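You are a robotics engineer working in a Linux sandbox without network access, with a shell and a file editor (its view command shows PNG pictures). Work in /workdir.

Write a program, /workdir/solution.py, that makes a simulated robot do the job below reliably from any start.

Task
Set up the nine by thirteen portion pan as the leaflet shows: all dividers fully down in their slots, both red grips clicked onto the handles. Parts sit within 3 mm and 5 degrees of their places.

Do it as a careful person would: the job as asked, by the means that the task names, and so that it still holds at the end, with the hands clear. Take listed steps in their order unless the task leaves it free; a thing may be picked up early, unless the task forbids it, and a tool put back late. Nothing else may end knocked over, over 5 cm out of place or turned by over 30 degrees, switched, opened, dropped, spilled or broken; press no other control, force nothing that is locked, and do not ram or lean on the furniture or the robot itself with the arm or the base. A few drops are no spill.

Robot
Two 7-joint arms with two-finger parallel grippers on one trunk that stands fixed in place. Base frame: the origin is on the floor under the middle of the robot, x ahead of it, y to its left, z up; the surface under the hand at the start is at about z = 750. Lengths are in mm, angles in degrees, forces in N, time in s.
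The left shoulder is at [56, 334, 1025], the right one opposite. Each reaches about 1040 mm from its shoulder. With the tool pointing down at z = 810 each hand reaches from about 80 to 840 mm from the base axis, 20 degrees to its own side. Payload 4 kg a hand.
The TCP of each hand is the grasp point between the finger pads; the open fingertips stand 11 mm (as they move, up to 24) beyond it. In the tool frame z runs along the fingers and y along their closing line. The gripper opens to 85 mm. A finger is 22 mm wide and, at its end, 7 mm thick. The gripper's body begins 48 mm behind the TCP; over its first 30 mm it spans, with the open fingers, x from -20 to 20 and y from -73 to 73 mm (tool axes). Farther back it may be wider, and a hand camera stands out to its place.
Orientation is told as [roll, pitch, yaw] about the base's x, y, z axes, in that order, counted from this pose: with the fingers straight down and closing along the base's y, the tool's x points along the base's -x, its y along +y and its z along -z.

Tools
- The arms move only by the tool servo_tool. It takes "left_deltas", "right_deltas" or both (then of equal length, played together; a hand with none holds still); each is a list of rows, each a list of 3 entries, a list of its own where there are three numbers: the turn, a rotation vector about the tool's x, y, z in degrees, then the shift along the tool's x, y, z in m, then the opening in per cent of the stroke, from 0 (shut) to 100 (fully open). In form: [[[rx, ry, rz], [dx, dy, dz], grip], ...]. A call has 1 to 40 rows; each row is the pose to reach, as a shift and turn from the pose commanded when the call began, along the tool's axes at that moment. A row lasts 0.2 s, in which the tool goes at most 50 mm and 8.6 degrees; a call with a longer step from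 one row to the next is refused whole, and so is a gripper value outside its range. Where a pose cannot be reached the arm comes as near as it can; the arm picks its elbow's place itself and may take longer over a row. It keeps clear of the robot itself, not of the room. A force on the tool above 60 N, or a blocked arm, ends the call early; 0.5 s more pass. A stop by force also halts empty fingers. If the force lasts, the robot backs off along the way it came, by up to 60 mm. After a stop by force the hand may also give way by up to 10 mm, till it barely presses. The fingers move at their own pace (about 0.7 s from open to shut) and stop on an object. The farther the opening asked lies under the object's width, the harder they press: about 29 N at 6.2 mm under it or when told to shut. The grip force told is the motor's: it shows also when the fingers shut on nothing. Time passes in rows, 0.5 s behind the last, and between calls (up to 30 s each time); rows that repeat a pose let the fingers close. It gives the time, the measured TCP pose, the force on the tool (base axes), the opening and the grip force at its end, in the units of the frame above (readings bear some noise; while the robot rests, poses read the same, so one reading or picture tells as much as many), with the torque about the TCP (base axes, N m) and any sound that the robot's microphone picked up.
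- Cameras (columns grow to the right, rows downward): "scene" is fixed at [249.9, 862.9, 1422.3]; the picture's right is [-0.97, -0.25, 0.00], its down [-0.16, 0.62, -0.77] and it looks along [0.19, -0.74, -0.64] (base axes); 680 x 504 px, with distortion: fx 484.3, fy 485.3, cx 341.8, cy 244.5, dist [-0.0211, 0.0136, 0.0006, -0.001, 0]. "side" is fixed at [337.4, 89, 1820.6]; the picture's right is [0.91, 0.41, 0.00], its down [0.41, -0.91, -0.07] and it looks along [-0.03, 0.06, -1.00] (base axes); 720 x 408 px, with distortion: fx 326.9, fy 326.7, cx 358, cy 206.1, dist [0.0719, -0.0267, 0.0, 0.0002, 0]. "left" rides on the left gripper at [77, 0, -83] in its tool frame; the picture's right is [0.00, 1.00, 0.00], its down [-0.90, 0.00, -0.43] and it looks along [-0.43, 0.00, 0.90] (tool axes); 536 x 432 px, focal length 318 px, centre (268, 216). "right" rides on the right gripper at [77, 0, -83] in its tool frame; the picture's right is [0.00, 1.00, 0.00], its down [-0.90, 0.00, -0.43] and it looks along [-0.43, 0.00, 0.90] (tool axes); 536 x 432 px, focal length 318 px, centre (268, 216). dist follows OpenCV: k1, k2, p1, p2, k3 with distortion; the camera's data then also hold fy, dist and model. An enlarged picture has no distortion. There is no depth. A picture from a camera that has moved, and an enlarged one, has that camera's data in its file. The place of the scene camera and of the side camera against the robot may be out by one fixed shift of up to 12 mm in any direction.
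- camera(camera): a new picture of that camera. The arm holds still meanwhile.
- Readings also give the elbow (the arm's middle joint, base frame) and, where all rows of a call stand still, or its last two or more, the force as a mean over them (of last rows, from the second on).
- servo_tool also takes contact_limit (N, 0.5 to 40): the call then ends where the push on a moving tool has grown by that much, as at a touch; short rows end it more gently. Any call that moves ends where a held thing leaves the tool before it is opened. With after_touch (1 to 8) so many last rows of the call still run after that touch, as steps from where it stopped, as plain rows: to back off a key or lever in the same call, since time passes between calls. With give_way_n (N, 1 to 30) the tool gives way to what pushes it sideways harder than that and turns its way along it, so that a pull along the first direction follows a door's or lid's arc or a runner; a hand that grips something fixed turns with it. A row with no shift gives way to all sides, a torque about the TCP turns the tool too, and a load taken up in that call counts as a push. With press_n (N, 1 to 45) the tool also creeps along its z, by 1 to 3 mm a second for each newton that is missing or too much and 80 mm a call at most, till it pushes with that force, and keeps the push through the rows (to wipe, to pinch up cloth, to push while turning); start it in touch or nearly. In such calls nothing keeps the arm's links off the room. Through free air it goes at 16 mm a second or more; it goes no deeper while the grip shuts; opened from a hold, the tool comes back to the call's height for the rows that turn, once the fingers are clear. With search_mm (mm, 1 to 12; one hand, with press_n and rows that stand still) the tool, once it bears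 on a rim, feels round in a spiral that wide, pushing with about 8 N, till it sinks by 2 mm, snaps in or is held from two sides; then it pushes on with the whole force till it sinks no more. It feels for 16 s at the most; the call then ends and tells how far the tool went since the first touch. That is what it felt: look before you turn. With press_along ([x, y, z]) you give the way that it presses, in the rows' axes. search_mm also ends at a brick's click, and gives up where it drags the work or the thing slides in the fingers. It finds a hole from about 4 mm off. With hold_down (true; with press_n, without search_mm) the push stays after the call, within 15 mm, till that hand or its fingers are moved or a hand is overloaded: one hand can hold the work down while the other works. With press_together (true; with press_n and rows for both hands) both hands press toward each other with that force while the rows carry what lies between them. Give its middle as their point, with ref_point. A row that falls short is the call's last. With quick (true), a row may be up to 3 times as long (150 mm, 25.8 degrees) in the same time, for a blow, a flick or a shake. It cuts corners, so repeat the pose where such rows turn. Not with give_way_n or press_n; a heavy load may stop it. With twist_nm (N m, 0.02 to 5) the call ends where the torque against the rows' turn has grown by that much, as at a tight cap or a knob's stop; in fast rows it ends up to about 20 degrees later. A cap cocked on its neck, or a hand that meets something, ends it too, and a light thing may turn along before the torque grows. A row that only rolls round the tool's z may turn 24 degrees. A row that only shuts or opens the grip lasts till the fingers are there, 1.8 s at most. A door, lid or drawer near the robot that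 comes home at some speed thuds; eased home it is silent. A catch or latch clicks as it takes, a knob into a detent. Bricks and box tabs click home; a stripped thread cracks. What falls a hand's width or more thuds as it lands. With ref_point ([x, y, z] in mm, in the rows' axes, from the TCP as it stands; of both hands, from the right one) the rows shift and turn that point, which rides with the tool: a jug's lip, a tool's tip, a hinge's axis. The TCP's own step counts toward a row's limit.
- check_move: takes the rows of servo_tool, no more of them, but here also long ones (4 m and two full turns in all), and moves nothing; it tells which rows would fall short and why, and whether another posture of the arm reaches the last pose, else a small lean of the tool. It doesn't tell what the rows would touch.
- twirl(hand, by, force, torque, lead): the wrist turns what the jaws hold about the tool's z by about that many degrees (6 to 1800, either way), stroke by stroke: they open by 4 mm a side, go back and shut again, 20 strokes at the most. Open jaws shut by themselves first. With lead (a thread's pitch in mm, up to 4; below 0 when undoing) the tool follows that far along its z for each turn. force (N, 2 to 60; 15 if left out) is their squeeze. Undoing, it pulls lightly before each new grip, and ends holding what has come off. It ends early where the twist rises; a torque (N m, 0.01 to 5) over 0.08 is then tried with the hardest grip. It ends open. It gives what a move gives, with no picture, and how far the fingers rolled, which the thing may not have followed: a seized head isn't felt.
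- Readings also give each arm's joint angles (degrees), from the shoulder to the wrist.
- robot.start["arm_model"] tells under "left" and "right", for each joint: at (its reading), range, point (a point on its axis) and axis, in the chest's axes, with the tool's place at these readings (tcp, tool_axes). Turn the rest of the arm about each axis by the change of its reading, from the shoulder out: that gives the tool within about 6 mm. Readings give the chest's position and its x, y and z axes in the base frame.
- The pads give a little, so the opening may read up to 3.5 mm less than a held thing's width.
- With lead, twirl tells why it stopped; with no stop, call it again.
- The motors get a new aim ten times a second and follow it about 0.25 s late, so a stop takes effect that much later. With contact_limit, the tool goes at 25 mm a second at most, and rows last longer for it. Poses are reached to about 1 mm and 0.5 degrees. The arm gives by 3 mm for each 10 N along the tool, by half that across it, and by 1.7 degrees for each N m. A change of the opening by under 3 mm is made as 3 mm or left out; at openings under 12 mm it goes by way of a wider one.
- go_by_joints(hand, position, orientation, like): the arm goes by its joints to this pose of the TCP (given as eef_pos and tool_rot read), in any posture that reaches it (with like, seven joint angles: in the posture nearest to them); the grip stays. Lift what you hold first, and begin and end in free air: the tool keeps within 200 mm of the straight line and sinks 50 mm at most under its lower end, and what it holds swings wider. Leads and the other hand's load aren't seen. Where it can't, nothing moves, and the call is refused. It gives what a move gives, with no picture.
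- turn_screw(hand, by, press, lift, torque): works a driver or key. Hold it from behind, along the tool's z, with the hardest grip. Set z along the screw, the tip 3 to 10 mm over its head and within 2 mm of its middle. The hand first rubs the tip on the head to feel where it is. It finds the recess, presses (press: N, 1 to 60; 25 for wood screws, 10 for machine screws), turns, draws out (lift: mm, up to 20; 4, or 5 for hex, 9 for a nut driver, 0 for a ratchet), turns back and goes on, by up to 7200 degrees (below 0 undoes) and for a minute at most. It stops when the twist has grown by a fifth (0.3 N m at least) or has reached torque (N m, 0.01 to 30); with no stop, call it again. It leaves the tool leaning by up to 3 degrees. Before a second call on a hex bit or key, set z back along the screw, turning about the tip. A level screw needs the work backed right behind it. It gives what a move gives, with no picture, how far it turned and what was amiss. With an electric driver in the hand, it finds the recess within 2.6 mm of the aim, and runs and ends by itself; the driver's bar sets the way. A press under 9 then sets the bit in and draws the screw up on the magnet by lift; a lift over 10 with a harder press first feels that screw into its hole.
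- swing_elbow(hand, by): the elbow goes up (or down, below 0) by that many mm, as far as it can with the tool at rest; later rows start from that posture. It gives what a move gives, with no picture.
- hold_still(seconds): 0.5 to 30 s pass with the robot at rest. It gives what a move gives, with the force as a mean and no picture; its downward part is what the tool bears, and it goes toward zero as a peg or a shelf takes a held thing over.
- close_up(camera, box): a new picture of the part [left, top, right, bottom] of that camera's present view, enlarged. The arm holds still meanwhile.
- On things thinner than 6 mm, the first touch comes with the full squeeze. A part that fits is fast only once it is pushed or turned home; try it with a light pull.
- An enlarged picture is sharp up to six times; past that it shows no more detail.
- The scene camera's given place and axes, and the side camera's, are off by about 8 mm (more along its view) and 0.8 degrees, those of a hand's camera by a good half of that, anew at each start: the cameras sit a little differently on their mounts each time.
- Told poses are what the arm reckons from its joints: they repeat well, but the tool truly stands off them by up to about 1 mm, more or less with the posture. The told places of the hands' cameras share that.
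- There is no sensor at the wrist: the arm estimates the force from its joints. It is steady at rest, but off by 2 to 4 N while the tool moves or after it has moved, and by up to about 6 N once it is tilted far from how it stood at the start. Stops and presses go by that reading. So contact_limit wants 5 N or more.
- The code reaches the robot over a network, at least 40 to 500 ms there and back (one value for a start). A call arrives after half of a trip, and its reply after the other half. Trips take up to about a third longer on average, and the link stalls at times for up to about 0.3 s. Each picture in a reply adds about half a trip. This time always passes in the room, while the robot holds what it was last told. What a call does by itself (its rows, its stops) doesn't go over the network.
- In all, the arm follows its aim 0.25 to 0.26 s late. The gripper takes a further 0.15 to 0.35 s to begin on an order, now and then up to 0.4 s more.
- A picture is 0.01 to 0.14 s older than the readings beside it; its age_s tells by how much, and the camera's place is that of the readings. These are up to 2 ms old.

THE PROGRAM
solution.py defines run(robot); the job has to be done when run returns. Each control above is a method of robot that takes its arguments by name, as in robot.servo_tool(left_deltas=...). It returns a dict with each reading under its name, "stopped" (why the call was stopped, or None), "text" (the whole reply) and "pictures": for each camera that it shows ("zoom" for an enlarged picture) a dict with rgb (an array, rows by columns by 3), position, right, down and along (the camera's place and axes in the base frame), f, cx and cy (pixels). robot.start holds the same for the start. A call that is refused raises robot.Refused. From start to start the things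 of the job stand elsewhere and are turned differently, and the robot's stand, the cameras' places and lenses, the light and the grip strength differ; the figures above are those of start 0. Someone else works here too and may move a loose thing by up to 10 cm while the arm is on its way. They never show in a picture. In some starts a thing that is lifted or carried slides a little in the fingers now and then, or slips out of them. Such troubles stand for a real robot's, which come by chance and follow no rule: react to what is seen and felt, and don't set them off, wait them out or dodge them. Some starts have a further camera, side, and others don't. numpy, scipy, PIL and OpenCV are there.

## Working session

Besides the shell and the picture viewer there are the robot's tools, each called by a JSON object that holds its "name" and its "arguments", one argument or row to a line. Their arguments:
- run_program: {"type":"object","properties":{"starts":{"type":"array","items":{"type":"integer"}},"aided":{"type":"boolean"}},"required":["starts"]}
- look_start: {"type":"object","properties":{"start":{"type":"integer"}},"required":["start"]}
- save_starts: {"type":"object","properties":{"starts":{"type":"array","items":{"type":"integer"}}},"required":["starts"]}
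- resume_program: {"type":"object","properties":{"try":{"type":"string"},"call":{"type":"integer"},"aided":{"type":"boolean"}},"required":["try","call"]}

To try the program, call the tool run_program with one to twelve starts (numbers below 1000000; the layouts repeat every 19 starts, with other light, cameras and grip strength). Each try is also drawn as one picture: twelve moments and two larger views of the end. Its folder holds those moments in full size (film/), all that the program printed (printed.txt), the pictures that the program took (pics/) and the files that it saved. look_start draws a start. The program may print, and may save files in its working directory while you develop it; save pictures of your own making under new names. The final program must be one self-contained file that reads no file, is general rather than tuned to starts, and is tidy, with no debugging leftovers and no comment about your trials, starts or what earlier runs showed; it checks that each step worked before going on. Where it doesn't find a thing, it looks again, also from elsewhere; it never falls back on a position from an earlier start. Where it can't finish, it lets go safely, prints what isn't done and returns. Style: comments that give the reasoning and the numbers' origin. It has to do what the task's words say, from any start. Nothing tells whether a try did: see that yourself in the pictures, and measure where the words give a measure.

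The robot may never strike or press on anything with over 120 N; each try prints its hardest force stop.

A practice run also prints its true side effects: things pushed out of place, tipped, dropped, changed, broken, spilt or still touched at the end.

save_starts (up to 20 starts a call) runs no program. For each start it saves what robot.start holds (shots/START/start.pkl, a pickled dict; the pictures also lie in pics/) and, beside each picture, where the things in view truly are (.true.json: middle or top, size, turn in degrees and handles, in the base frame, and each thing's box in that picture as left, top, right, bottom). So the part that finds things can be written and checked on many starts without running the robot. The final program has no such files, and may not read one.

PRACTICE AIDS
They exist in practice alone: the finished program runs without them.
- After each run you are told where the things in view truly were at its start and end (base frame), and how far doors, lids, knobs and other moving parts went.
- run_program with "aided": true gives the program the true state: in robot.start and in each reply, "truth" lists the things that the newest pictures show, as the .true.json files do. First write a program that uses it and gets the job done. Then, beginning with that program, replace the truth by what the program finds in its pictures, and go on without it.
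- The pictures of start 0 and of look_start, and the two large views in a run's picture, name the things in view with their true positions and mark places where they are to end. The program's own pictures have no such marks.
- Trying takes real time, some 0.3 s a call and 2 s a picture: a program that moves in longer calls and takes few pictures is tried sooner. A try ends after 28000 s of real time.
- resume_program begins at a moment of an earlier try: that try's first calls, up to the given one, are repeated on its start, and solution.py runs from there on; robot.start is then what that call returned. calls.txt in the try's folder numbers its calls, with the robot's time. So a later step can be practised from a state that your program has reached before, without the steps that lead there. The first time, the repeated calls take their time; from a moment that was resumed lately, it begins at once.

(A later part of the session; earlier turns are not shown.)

{"name": "run_program", "arguments": {
  "starts": [340,341,342,343,344,345,346,347,348,349,350,351]
}}

```text
start 340: the program ran to its end; ended at 845 s after 416 calls; force stops 0; side effects: none; picture: runs/044_start340/film.png
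truly, at the start (base frame, mm): portion pan middle [595.0, 93.0, 789.0], turned -90.0 degrees; long divider middle [545.0, 426.0, 793.0], turned 0.0 degrees; long divider middle [545.0, 386.0, 793.0], turned 0.0 degrees; long divider middle [545.0, 346.0, 793.0], turned 0.0 degrees; short divider middle [487.0, -157.0, 793.0], turned 0.0 degrees; short divider middle [487.0, -187.0, 793.0], turned 0.0 degrees; short divider middle [487.0, -217.0, 793.0], turned 0.0 degrees; short divider middle [487.0, -247.0, 793.0], turned 0.0 degrees; short divider middle [487.0, -277.0, 793.0], turned 0.0 degrees; short divider middle [487.0, -307.0, 793.0], turned 0.0 degrees; silicone grip middle [409.0, 116.0, 771.0], turned -91.0 degrees; silicone grip middle [407.0, -64.0, 771.0], turned -37.0 degrees; short divider holder middle [487.0, -232.0, 773.0], turned -90.0 degrees; beech pastry board middle [545.0, 71.0, 756.0], turned -90.0 degrees; long divider holder middle [545.0, 386.0, 773.0], turned -90.0 degrees; pan leaflet middle [850.0, 116.0, 883.0], turned -92.0 degrees
truly, at the end (base frame, mm): portion pan middle [596.0, 93.0, 789.0], turned -90.0 degrees; long divider middle [539.0, 93.0, 789.0], turned -90.0 degrees; long divider middle [596.0, 93.0, 789.0], turned -90.0 degrees; long divider middle [653.0, 93.0, 789.0], turned -90.0 degrees; short divider middle [596.0, 210.0, 789.0], turned 0.0 degrees; short divider middle [596.0, 164.0, 789.0], turned 0.0 degrees; short divider middle [597.0, 117.0, 789.0], turned 0.0 degrees; short divider middle [597.0, 69.0, 789.0], turned 0.0 degrees; short divider middle [596.0, 22.0, 789.0], turned 0.0 degrees; short divider middle [597.0, -25.0, 789.0], turned 0.0 degrees; silicone grip middle [596.0, 293.0, 812.0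], turned -90.0 degrees; silicone grip middle [596.0, -107.0, 812.0], turned -90.0 degrees; plastic measure middle [610.0, -634.0, 753.0], turned 178.0 degrees; long divider holder middle [545.0, 388.0, 773.0], turned -90.0 degrees
All nine dividers are down in their slots and both grips have clicked on.

start 341: the program ran to its end; ended at 999 s after 448 calls; force stops 0; side effects: none; picture: runs/044_start341/film.png
truly, at the start (base frame, mm): portion pan middle [507.0, 190.0, 789.0], turned -90.0 degrees; long divider middle [457.0, 523.0, 793.0], turned 0.0 degrees; long divider middle [457.0, 483.0, 793.0], turned 0.0 degrees; long divider middle [457.0, 443.0, 793.0], turned 0.0 degrees; short divider middle [399.0, -60.0, 793.0], turned 0.0 degrees; short divider middle [399.0, -90.0, 793.0], turned 0.0 degrees; short divider middle [399.0, -120.0, 793.0], turned 0.0 degrees; short divider middle [399.0, -150.0, 793.0], turned 0.0 degrees; short divider middle [399.0, -180.0, 793.0], turned 0.0 degrees; short divider middle [399.0, -210.0, 793.0], turned 0.0 degrees; silicone grip middle [306.0, 273.0, 771.0], turned 127.0 degrees; silicone grip middle [314.0, 134.0, 771.0], turned -29.0 degrees; short divider holder middle [399.0, -135.0, 773.0], turned -90.0 degrees; beech pastry board middle [457.0, 168.0, 756.0], turned -90.0 degrees; long divider holder middle [457.0, 483.0, 773.0], turned -90.0 degrees; pan leaflet middle [770.0, 132.0, 883.0], turned -92.0 degrees
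truly, at the end (base frame, mm): portion pan middle [507.0, 190.0, 789.0], turned -90.0 degrees; long divider middle [450.0, 190.0, 789.0], turned -90.0 degrees; long divider middle [507.0, 190.0, 789.0], turned -90.0 degrees; long divider middle [564.0, 190.0, 789.0], turned -90.0 degrees; short divider middle [507.0, 308.0, 789.0], turned 0.0 degrees; short divider middle [507.0, 260.0, 789.0], turned 0.0 degrees; short divider middle [507.0, 213.0, 789.0], turned 0.0 degrees; short divider middle [507.0, 166.0, 789.0], turned 0.0 degrees; short divider middle [507.0, 119.0, 789.0], turned 0.0 degrees; short divider middle [507.0, 71.0, 789.0], turned 0.0 degrees; silicone grip middle [507.0, 390.0, 812.0], turned 90.0 degrees; silicone grip middle [507.0, -10.0, 812.0], turned -90.0 degrees; long divider holder middle [457.0, 483.0, 773.0], turned -90.0 degrees; plastic measure middle [510.0, -534.0, 753.0], turned 178.0 degrees; plastic measure middle [670.0, -642.0, 753.0], turned -5.0 degrees; plastic measure middle [690.0, -510.0, 752.0], turned 10.0 degrees
All nine dividers are down in their slots and both grips have clicked on.

start 342: the program ran to its end; ended at 956 s after 446 calls; force stops 0; side effects: none; picture: runs/044_start342/film.png
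truly, at the start (base frame, mm): portion pan middle [448.0, 162.0, 789.0], turned -89.0 degrees; long divider middle [392.0, 495.0, 793.0], turned 1.0 degrees; long divider middle [393.0, 455.0, 793.0], turned 1.0 degrees; long divider middle [393.0, 415.0, 793.0], turned 1.0 degrees; short divider middle [345.0, -89.0, 793.0], turned 1.0 degrees; short divider middle [345.0, -119.0, 793.0], turned 1.0 degrees; short divider middle [346.0, -149.0, 793.0], turned 1.0 degrees; short divider middle [346.0, -179.0, 793.0], turned 1.0 degrees; short divider middle [347.0, -209.0, 793.0], turned 1.0 degrees; short divider middle [347.0, -239.0, 793.0], turned 1.0 degrees; silicone grip middle [260.0, 293.0, 771.0], turned -131.0 degrees; silicone grip middle [250.0, 74.0, 771.0], turned -130.0 degrees; beech pastry board middle [398.0, 140.0, 756.0], turned -89.0 degrees; pan leaflet middle [741.0, 198.0, 883.0], turned -99.0 degrees; short divider holder middle [346.0, -164.0, 773.0], turned -89.0 degrees; long divider holder middle [393.0, 455.0, 773.0], turned -89.0 degrees
truly, at the end (base frame, mm): portion pan middle [448.0, 163.0, 789.0], turned -89.0 degrees; long divider middle [391.0, 162.0, 789.0], turned -89.0 degrees; long divider middle [449.0, 163.0, 789.0], turned -89.0 degrees; long divider middle [506.0, 164.0, 789.0], turned -89.0 degrees; short divider middle [446.0, 281.0, 789.0], turned 1.0 degrees; short divider middle [448.0, 233.0, 789.0], turned 1.0 degrees; short divider middle [448.0, 187.0, 789.0], turned 1.0 degrees; short divider middle [449.0, 139.0, 789.0], turned 1.0 degrees; short divider middle [450.0, 92.0, 789.0], turned 1.0 degrees; short divider middle [451.0, 45.0, 789.0], turned 1.0 degrees; silicone grip middle [445.0, 363.0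, 812.0], turned -89.0 degrees; silicone grip middle [452.0, -37.0, 812.0], turned -89.0 degrees; plastic measure middle [460.0, -584.0, 753.0], turned 178.0 degrees; long divider holder middle [393.0, 455.0, 773.0], turned -89.0 degrees; plastic measure middle [640.0, -560.0, 752.0], turned 10.0 degrees; plastic measure middle [620.0, -692.0, 753.0], turned -5.0 degrees
All nine dividers are down in their slots and both grips have clicked on.

start 343: the program ran to its end; ended at 911 s after 417 calls; force stops 0; side effects: none; picture: runs/044_start343/film.png
truly, at the start (base frame, mm): portion pan middle [604.0, 19.0, 789.0], turned -90.0 degrees; long divider middle [554.0, 352.0, 793.0], turned 0.0 degrees; long divider middle [554.0, 312.0, 793.0], turned 0.0 degrees; long divider middle [554.0, 272.0, 793.0], turned 0.0 degrees; short divider middle [496.0, -231.0, 793.0], turned 0.0 degrees; short divider middle [496.0, -261.0, 793.0], turned 0.0 degrees; short divider middle [496.0, -291.0, 793.0], turned 0.0 degrees; short divider middle [496.0, -321.0, 793.0], turned 0.0 degrees; short divider middle [496.0, -351.0, 793.0], turned 0.0 degrees; short divider middle [496.0, -381.0, 793.0], turned 0.0 degrees; silicone grip middle [386.0, 35.0, 771.0], turned 167.0 degrees; silicone grip middle [419.0, -88.0, 771.0], turned 0.0 degrees; short divider holder middle [496.0, -306.0, 773.0], turned -90.0 degrees; beech pastry board middle [554.0, -3.0, 756.0], turned -90.0 degrees; long divider holder middle [554.0, 312.0, 773.0], turned -90.0 degrees; pan leaflet middle [874.0, -46.0, 883.0], turned -92.0 degrees
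truly, at the end (base frame, mm): portion pan middle [605.0, 19.0, 789.0], turned -90.0 degrees; long divider middle [548.0, 19.0, 789.0], turned -90.0 degrees; long divider middle [605.0, 19.0, 789.0], turned -90.0 degrees; long divider middle [662.0, 19.0, 789.0], turned -90.0 degrees; short divider middle [606.0, 137.0, 789.0], turned 0.0 degrees; short divider middle [605.0, 90.0, 789.0], turned 0.0 degrees; short divider middle [605.0, 42.0, 789.0], turned 0.0 degrees; short divider middle [605.0, -5.0, 789.0], turned 0.0 degrees; short divider middle [605.0, -52.0, 789.0], turned 0.0 degrees; short divider middle [605.0, -99.0, 789.0], turned 0.0 degrees; silicone grip middle [605.0, 219.0, 812.0], turned 90.0 degrees; silicone grip middle [605.0, -181.0, 812.0], turned -90.0 degrees; plastic measure middle [610.0, -684.0, 753.0], turned 178.0 degrees; short divider holder middle [496.0, -306.0, 773.0], turned -90.0 degrees; long divider holder middle [554.0, 312.0, 773.0], turned -90.0 degrees
All nine dividers are down in their slots and both grips have clicked on.

start 344: the program ran to its end; ended at 900 s after 423 calls; force stops 0; side effects: none; picture: runs/044_start344/film.png
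truly, at the start (base frame, mm): portion pan middle [492.0, 10.0, 789.0], turned -90.0 degrees; long divider middle [443.0, 343.0, 793.0], turned 0.0 degrees; long divider middle [443.0, 303.0, 793.0], turned 0.0 degrees; long divider middle [443.0, 263.0, 793.0], turned 0.0 degrees; short divider middle [384.0, -240.0, 793.0], turned 0.0 degrees; short divider middle [383.0, -270.0, 793.0], turned 0.0 degrees; short divider middle [383.0, -300.0, 793.0], turned 0.0 degrees; short divider middle [383.0, -330.0, 793.0], turned 0.0 degrees; short divider middle [383.0, -360.0, 793.0], turned 0.0 degrees; short divider middle [383.0, -390.0, 793.0], turned 0.0 degrees; silicone grip middle [288.0, 75.0, 771.0], turned 24.0 degrees; silicone grip middle [295.0, -31.0, 771.0], turned -100.0 degrees; short divider holder middle [383.0, -315.0, 773.0], turned -90.0 degrees; beech pastry board middle [442.0, -12.0, 756.0], turned -90.0 degrees; long divider holder middle [443.0, 303.0, 773.0], turned -90.0 degrees; pan leaflet middle [747.0, -22.0, 883.0], turned -90.0 degrees
truly, at the end (base frame, mm): portion pan middle [493.0, 10.0, 789.0], turned -90.0 degrees; long divider middle [436.0, 10.0, 789.0], turned -90.0 degrees; long divider middle [493.0, 10.0, 789.0], turned -90.0 degrees; long divider middle [551.0, 10.0, 789.0], turned -90.0 degrees; short divider middle [494.0, 128.0, 789.0], turned 0.0 degrees; short divider middle [494.0, 81.0, 789.0], turned 0.0 degrees; short divider middle [493.0, 34.0, 789.0], turned 0.0 degrees; short divider middle [494.0, -13.0, 789.0], turned 0.0 degrees; short divider middle [493.0, -61.0, 789.0], turned 0.0 degrees; short divider middle [493.0, -107.0, 789.0], turned 0.0 degrees; silicone grip middle [494.0, 210.0,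 812.0], turned 90.0 degrees; silicone grip middle [492.0, -190.0, 812.0], turned -90.0 degrees; plastic measure middle [510.0, -734.0, 753.0], turned 178.0 degrees; short divider holder middle [383.0, -315.0, 773.0], turned -90.0 degrees; plastic measure middle [690.0, -710.0, 752.0], turned 10.0 degrees; long divider holder middle [443.0, 303.0, 773.0], turned -90.0 degrees
All nine dividers are down in their slots and both grips have clicked on.

start 345: the program ran to its end; ended at 1065 s after 503 calls; force stops 0; side effects: none; picture: runs/044_start345/film.png
truly, at the start (base frame, mm): portion pan middle [450.0, 94.0, 789.0], turned -90.0 degrees; long divider middle [400.0, 427.0, 793.0], turned 0.0 degrees; long divider middle [400.0, 387.0, 793.0], turned 0.0 degrees; long divider middle [400.0, 347.0, 793.0], turned 0.0 degrees; short divider middle [342.0, -156.0, 793.0], turned 0.0 degrees; short divider middle [342.0, -186.0, 793.0], turned 0.0 degrees; short divider middle [342.0, -216.0, 793.0], turned 0.0 degrees; short divider middle [342.0, -246.0, 793.0], turned 0.0 degrees; short divider middle [342.0, -276.0, 793.0], turned 0.0 degrees; short divider middle [343.0, -306.0, 793.0], turned 0.0 degrees; silicone grip middle [240.0, 180.0, 771.0], turned 140.0 degrees; silicone grip middle [253.0, 5.0, 771.0], turned 137.0 degrees; long divider holder middle [400.0, 387.0, 773.0], turned -90.0 degrees; pan leaflet middle [744.0, 179.0, 883.0], turned -85.0 degrees; beech pastry board middle [400.0, 72.0, 756.0], turned -90.0 degrees; short divider holder middle [342.0, -231.0, 773.0], turned -90.0 degrees
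truly, at the end (base frame, mm): portion pan middle [451.0, 94.0, 789.0], turned -90.0 degrees; long divider middle [393.0, 94.0, 789.0], turned -90.0 degrees; long divider middle [451.0, 94.0, 789.0], turned -90.0 degrees; long divider middle [508.0, 94.0, 789.0], turned -90.0 degrees; short divider middle [451.0, 212.0, 789.0], turned 0.0 degrees; short divider middle [451.0, 165.0, 789.0], turned 0.0 degrees; short divider middle [451.0, 118.0, 789.0], turned 0.0 degrees; short divider middle [450.0, 71.0, 789.0], turned 0.0 degrees; short divider middle [450.0, 24.0, 789.0], turned 0.0 degrees; short divider middle [451.0, -23.0, 789.0], turned 0.0 degrees; silicone grip middle [450.0, 294.0, 812.0], turned 90.0 degrees; silicone grip middle [451.0, -106.0, 812.0], turned 90.0 degrees; plastic measure middle [460.0, -584.0, 753.0], turned 178.0 degrees; long divider holder middle [400.0, 386.0, 773.0], turned -90.0 degrees; plastic measure middle [640.0, -560.0, 752.0], turned 10.0 degrees; plastic measure middle [620.0, -692.0, 753.0], turned -5.0 degrees
a long divider slipped out of the left hand; trying again
a short divider slipped out of the right hand; trying again
All nine dividers are down in their slots and both grips have clicked on.

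start 346: the program ran to its end; ended at 882 s after 428 calls; force stops 0; side effects: none; picture: runs/044_start346/film.png
truly, at the start (base frame, mm): portion pan middle [599.0, -41.0, 789.0], turned -90.0 degrees; long divider middle [549.0, 292.0, 793.0], turned 0.0 degrees; long divider middle [549.0, 252.0, 793.0], turned 0.0 degrees; long divider middle [549.0, 212.0, 793.0], turned 0.0 degrees; short divider middle [491.0, -291.0, 793.0], turned 0.0 degrees; short divider middle [491.0, -321.0, 793.0], turned 0.0 degrees; short divider middle [491.0, -351.0, 793.0], turned 0.0 degrees; short divider middle [491.0, -381.0, 793.0], turned 0.0 degrees; short divider middle [491.0, -411.0, 793.0], turned 0.0 degrees; short divider middle [491.0, -441.0, 793.0], turned 0.0 degrees; silicone grip middle [397.0, 99.0, 771.0], turned -16.0 degrees; silicone grip middle [448.0, -135.0, 771.0], turned 13.0 degrees; beech pastry board middle [549.0, -63.0, 756.0], turned -90.0 degrees; long divider holder middle [549.0, 252.0, 773.0], turned -90.0 degrees; short divider holder middle [491.0, -366.0, 773.0], turned -90.0 degrees; pan leaflet middle [862.0, -93.0, 883.0], turned -90.0 degrees
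truly, at the end (base frame, mm): portion pan middle [600.0, -41.0, 789.0], turned -90.0 degrees; long divider middle [543.0, -41.0, 789.0], turned -90.0 degrees; long divider middle [600.0, -41.0, 789.0], turned -90.0 degrees; long divider middle [657.0, -41.0, 789.0], turned -90.0 degrees; short divider middle [601.0, 77.0, 789.0], turned 0.0 degrees; short divider middle [601.0, 29.0, 789.0], turned 0.0 degrees; short divider middle [600.0, -17.0, 789.0], turned 0.0 degrees; short divider middle [601.0, -65.0, 789.0], turned 0.0 degrees; short divider middle [600.0, -112.0, 789.0], turned 0.0 degrees; short divider middle [600.0, -159.0, 789.0], turned 0.0 degrees; silicone grip middle [600.0, 159.0, 812.0], turned -90.0 degrees; silicone grip middle [600.0, -241.0, 812.0], turned 90.0 degrees; short divider holder middle [491.0, -366.0, 773.0], turned -90.0 degrees; plastic measure middle [610.0, -734.0, 753.0], turned 178.0 degrees
All nine dividers are down in their slots and both grips have clicked on.

start 347: the program ran to its end; ended at 1028 s after 431 calls; force stops 0; side effects: none; picture: runs/044_start347/film.png
truly, at the start (base frame, mm): portion pan middle [498.0, 203.0, 789.0], turned -89.0 degrees; long divider middle [444.0, 535.0, 793.0], turned 1.0 degrees; long divider middle [444.0, 495.0, 793.0], turned 1.0 degrees; long divider middle [445.0, 455.0, 793.0], turned 1.0 degrees; short divider middle [394.0, -49.0, 793.0], turned 1.0 degrees; short divider middle [394.0, -79.0, 793.0], turned 1.0 degrees; short divider middle [394.0, -109.0, 793.0], turned 1.0 degrees; short divider middle [395.0, -139.0, 793.0], turned 1.0 degrees; short divider middle [395.0, -169.0, 793.0], turned 1.0 degrees; short divider middle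 [396.0, -199.0, 793.0], turned 1.0 degrees; silicone grip middle [317.0, 246.0, 771.0], turned -44.0 degrees; silicone grip middle [302.0, 56.0, 771.0], turned -176.0 degrees; short divider holder middle [395.0, -124.0, 773.0], turned -89.0 degrees; beech pastry board middle [449.0, 180.0, 756.0], turned -89.0 degrees; long divider holder middle [444.0, 495.0, 773.0], turned -89.0 degrees; pan leaflet middle [773.0, 181.0, 883.0], turned -96.0 degrees
truly, at the end (base frame, mm): portion pan middle [499.0, 202.0, 789.0], turned -89.0 degrees; long divider middle [441.0, 202.0, 789.0], turned -89.0 degrees; long divider middle [499.0, 202.0, 789.0], turned -89.0 degrees; long divider middle [556.0, 203.0, 789.0], turned -89.0 degrees; short divider middle [497.0, 320.0, 789.0], turned 1.0 degrees; short divider middle [498.0, 273.0, 789.0], turned 1.0 degrees; short divider middle [499.0, 226.0, 789.0], turned 1.0 degrees; short divider middle [499.0, 178.0, 789.0], turned 1.0 degrees; short divider middle [500.0, 132.0, 789.0], turned 1.0 degrees; short divider middle [501.0, 84.0, 789.0], turned 1.0 degrees; silicone grip middle [496.0, 402.0, 812.0], turned -89.0 degrees; silicone grip middle [501.0, 2.0, 812.0], turned -89.0 degrees; long divider holder middle [444.0, 496.0, 773.0], turned -89.0 degrees; plastic measure middle [510.0, -534.0, 753.0], turned 178.0 degrees; plastic measure middle [670.0, -642.0, 753.0], turned -5.0 degrees; plastic measure middle [690.0, -510.0, 752.0], turned 10.0 degrees
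All nine dividers are down in their slots and both grips have clicked on.

start 348: the program ran to its end; ended at 951 s after 431 calls; force stops 0; side effects: none; picture: runs/044_start348/film.png
truly, at the start (base frame, mm): portion pan middle [595.0, 34.0, 789.0], turned -90.0 degrees; long divider middle [547.0, 368.0, 793.0], turned 0.0 degrees; long divider middle [547.0, 328.0, 793.0], turned 0.0 degrees; long divider middle [547.0, 288.0, 793.0], turned 0.0 degrees; short divider middle [486.0, -215.0, 793.0], turned 0.0 degrees; short divider middle [485.0, -245.0, 793.0], turned 0.0 degrees; short divider middle [485.0, -275.0, 793.0], turned 0.0 degrees; short divider middle [485.0, -305.0, 793.0], turned 0.0 degrees; short divider middle [485.0, -335.0, 793.0], turned 0.0 degrees; short divider middle [485.0, -365.0, 793.0], turned 0.0 degrees; silicone grip middle [386.0, 135.0, 771.0], turned 17.0 degrees; silicone grip middle [418.0, -19.0, 771.0], turned -59.0 degrees; short divider holder middle [485.0, -290.0, 773.0], turned -90.0 degrees; beech pastry board middle [545.0, 13.0, 756.0], turned -90.0 degrees; long divider holder middle [547.0, 328.0, 773.0], turned -90.0 degrees
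truly, at the end (base frame, mm): portion pan middle [596.0, 34.0, 789.0], turned -90.0 degrees; long divider middle [539.0, 35.0, 789.0], turned -90.0 degrees; long divider middle [596.0, 34.0, 789.0], turned -90.0 degrees; long divider middle [654.0, 34.0, 789.0], turned -90.0 degrees; short divider middle [597.0, 152.0, 789.0], turned 0.0 degrees; short divider middle [597.0, 106.0, 789.0], turned 0.0 degrees; short divider middle [597.0, 58.0, 789.0], turned 0.0 degrees; short divider middle [597.0, 11.0, 789.0], turned 0.0 degrees; short divider middle [596.0, -36.0, 789.0], turned 0.0 degrees; short divider middle [596.0, -84.0, 789.0], turned 0.0 degrees; silicone grip middle [598.0, 234.0, 812.0], turned 90.0 degrees; silicone grip middle [595.0, -166.0, 812.0], turned -90.0 degrees; plastic measure middle [610.0, -684.0, 753.0], turned 178.0 degrees; long divider holder middle [547.0, 328.0, 773.0], turned -90.0 degrees; short divider holder middle [485.0, -290.0, 773.0], turned -90.0 degrees
All nine dividers are down in their slots and both grips have clicked on.

start 349: the program ran to its end; ended at 1296 s after 557 calls; force stops 0; side effects: none; picture: runs/044_start349/film.png
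truly, at the start (base frame, mm): portion pan middle [498.0, 48.0, 789.0], turned -89.0 degrees; long divider middle [443.0, 380.0, 793.0], turned 1.0 degrees; long divider middle [444.0, 340.0, 793.0], turned 1.0 degrees; long divider middle [444.0, 300.0, 793.0], turned 1.0 degrees; short divider middle [393.0, -204.0, 793.0], turned 1.0 degrees; short divider middle [393.0, -234.0, 793.0], turned 1.0 degrees; short divider middle [393.0, -264.0, 793.0], turned 1.0 degrees; short divider middle [394.0, -294.0, 793.0], turned 1.0 degrees; short divider middle [394.0, -324.0, 793.0], turned 1.0 degrees; short divider middle [395.0, -354.0, 793.0], turned 1.0 degrees; silicone grip middle [275.0, 124.0, 771.0], turned 1.0 degrees; silicone grip middle [294.0, -141.0, 771.0], turned -128.0 degrees; short divider holder middle [394.0, -279.0, 773.0], turned -89.0 degrees; beech pastry board middle [448.0, 25.0, 756.0], turned -89.0 degrees; long divider holder middle [444.0, 340.0, 773.0], turned -89.0 degrees; pan leaflet middle [787.0, 37.0, 883.0], turned -92.0 degrees
truly, at the end (base frame, mm): portion pan middle [499.0, 47.0, 789.0], turned -89.0 degrees; long divider middle [442.0, 47.0, 789.0], turned 91.0 degrees; long divider middle [499.0, 47.0, 789.0], turned -89.0 degrees; long divider middle [557.0, 48.0, 789.0], turned -89.0 degrees; short divider middle [497.0, 165.0, 789.0], turned 1.0 degrees; short divider middle [499.0, 118.0, 789.0], turned 1.0 degrees; short divider middle [499.0, 71.0, 789.0], turned 1.0 degrees; short divider middle [500.0, 23.0, 789.0], turned 1.0 degrees; short divider middle [500.0, -23.0, 789.0], turned 1.0 degrees; short divider middle [501.0, -71.0, 789.0], turned 1.0 degrees; silicone grip middle [497.0, 247.0, 812.0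], turned 91.0 degrees; silicone grip middle [501.0, -153.0, 812.0], turned -89.0 degrees; plastic measure middle [510.0, -684.0, 753.0], turned 178.0 degrees; long divider holder middle [445.0, 356.0, 773.0], turned -82.0 degrees; plastic measure middle [690.0, -660.0, 752.0], turned 10.0 degrees; plastic measure middle [670.0, -792.0, 753.0], turned -5.0 degrees
a long divider slipped out of the left hand; trying again
All nine dividers are down in their slots and both grips have clicked on.

start 350: the program ran to its end; ended at 1035 s after 440 calls; force stops 0; side effects: none; picture: runs/044_start350/film.png
truly, at the start (base frame, mm): portion pan middle [446.0, 0.0, 789.0], turned -90.0 degrees; long divider middle [396.0, 333.0, 793.0], turned 0.0 degrees; long divider middle [396.0, 293.0, 793.0], turned 0.0 degrees; long divider middle [396.0, 253.0, 793.0], turned 0.0 degrees; short divider middle [338.0, -250.0, 793.0], turned 0.0 degrees; short divider middle [338.0, -280.0, 793.0], turned 0.0 degrees; short divider middle [338.0, -310.0, 793.0], turned 0.0 degrees; short divider middle [338.0, -340.0, 793.0], turned 0.0 degrees; short divider middle [338.0, -370.0, 793.0], turned 0.0 degrees; short divider middle [338.0, -400.0, 793.0], turned 0.0 degrees; silicone grip middle [222.0, 71.0, 771.0], turned -11.0 degrees; silicone grip middle [241.0, -101.0, 771.0], turned -159.0 degrees; beech pastry board middle [396.0, -22.0, 756.0], turned -90.0 degrees; pan leaflet middle [726.0, 9.0, 883.0], turned -82.0 degrees; long divider holder middle [396.0, 293.0, 773.0], turned -90.0 degrees; short divider holder middle [338.0, -325.0, 773.0], turned -90.0 degrees
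truly, at the end (base frame, mm): portion pan middle [446.0, 0.0, 789.0], turned -90.0 degrees; long divider middle [389.0, 0.0, 789.0], turned -90.0 degrees; long divider middle [446.0, 0.0, 789.0], turned -90.0 degrees; long divider middle [503.0, 0.0, 789.0], turned -90.0 degrees; short divider middle [446.0, 118.0, 789.0], turned 0.0 degrees; short divider middle [446.0, 70.0, 789.0], turned 0.0 degrees; short divider middle [447.0, 23.0, 789.0], turned 0.0 degrees; short divider middle [446.0, -24.0, 789.0], turned 0.0 degrees; short divider middle [446.0, -71.0, 789.0], turned 0.0 degrees; short divider middle [446.0, -118.0, 789.0], turned 0.0 degrees; silicone grip middle [446.0, 200.0, 812.0], turned -90.0 degrees; silicone grip middle [446.0, -200.0, 812.0], turned -90.0 degrees; plastic measure middle [460.0, -734.0, 753.0], turned 178.0 degrees; plastic measure middle [640.0, -710.0, 752.0], turned 10.0 degrees; short divider holder middle [338.0, -326.0, 773.0], turned -90.0 degrees; long divider holder middle [396.0, 294.0, 773.0], turned -90.0 degrees
All nine dividers are down in their slots and both grips have clicked on.

start 351: the program ran to its end; ended at 1045 s after 447 calls; force stops 0; side effects: none; picture: runs/044_start351/film.png
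truly, at the start (base frame, mm): portion pan middle [595.0, 93.0, 789.0], turned -90.0 degrees; long divider middle [545.0, 426.0, 793.0], turned 0.0 degrees; long divider middle [545.0, 386.0, 793.0], turned 0.0 degrees; long divider middle [545.0, 346.0, 793.0], turned 0.0 degrees; short divider middle [487.0, -157.0, 793.0], turned 0.0 degrees; short divider middle [487.0, -187.0, 793.0], turned 0.0 degrees; short divider middle [487.0, -217.0, 793.0], turned 0.0 degrees; short divider middle [487.0, -247.0, 793.0], turned 0.0 degrees; short divider middle [487.0, -277.0, 793.0], turned 0.0 degrees; short divider middle [487.0, -307.0, 793.0], turned 0.0 degrees; silicone grip middle [399.0, 112.0, 771.0], turned 48.0 degrees; silicone grip middle [404.0, -81.0, 771.0], turned 88.0 degrees; beech pastry board middle [545.0, 71.0, 756.0], turned -90.0 degrees; long divider holder middle [545.0, 386.0, 773.0], turned -90.0 degrees; short divider holder middle [487.0, -232.0, 773.0], turned -90.0 degrees; pan leaflet middle [889.0, 89.0, 883.0], turned -85.0 degrees
truly, at the end (base frame, mm): portion pan middle [596.0, 93.0, 789.0], turned -90.0 degrees; long divider middle [539.0, 93.0, 789.0], turned -90.0 degrees; long divider middle [596.0, 93.0, 789.0], turned -90.0 degrees; long divider middle [653.0, 93.0, 789.0], turned -90.0 degrees; short divider middle [596.0, 211.0, 789.0], turned 0.0 degrees; short divider middle [596.0, 163.0, 789.0], turned 0.0 degrees; short divider middle [596.0, 116.0, 789.0], turned 0.0 degrees; short divider middle [596.0, 69.0, 789.0], turned 0.0 degrees; short divider middle [596.0, 22.0, 789.0], turned 0.0 degrees; short divider middle [597.0, -25.0, 789.0], turned 0.0 degrees; silicone grip middle [595.0, 293.0, 812.0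], turned 90.0 degrees; silicone grip middle [596.0, -107.0, 812.0], turned 90.0 degrees; plastic measure middle [610.0, -634.0, 753.0], turned 178.0 degrees; long divider holder middle [545.0, 386.0, 773.0], turned -90.0 degrees
a short divider slipped out of the right hand; trying again
All nine dividers are down in their slots and both grips have clicked on.
```

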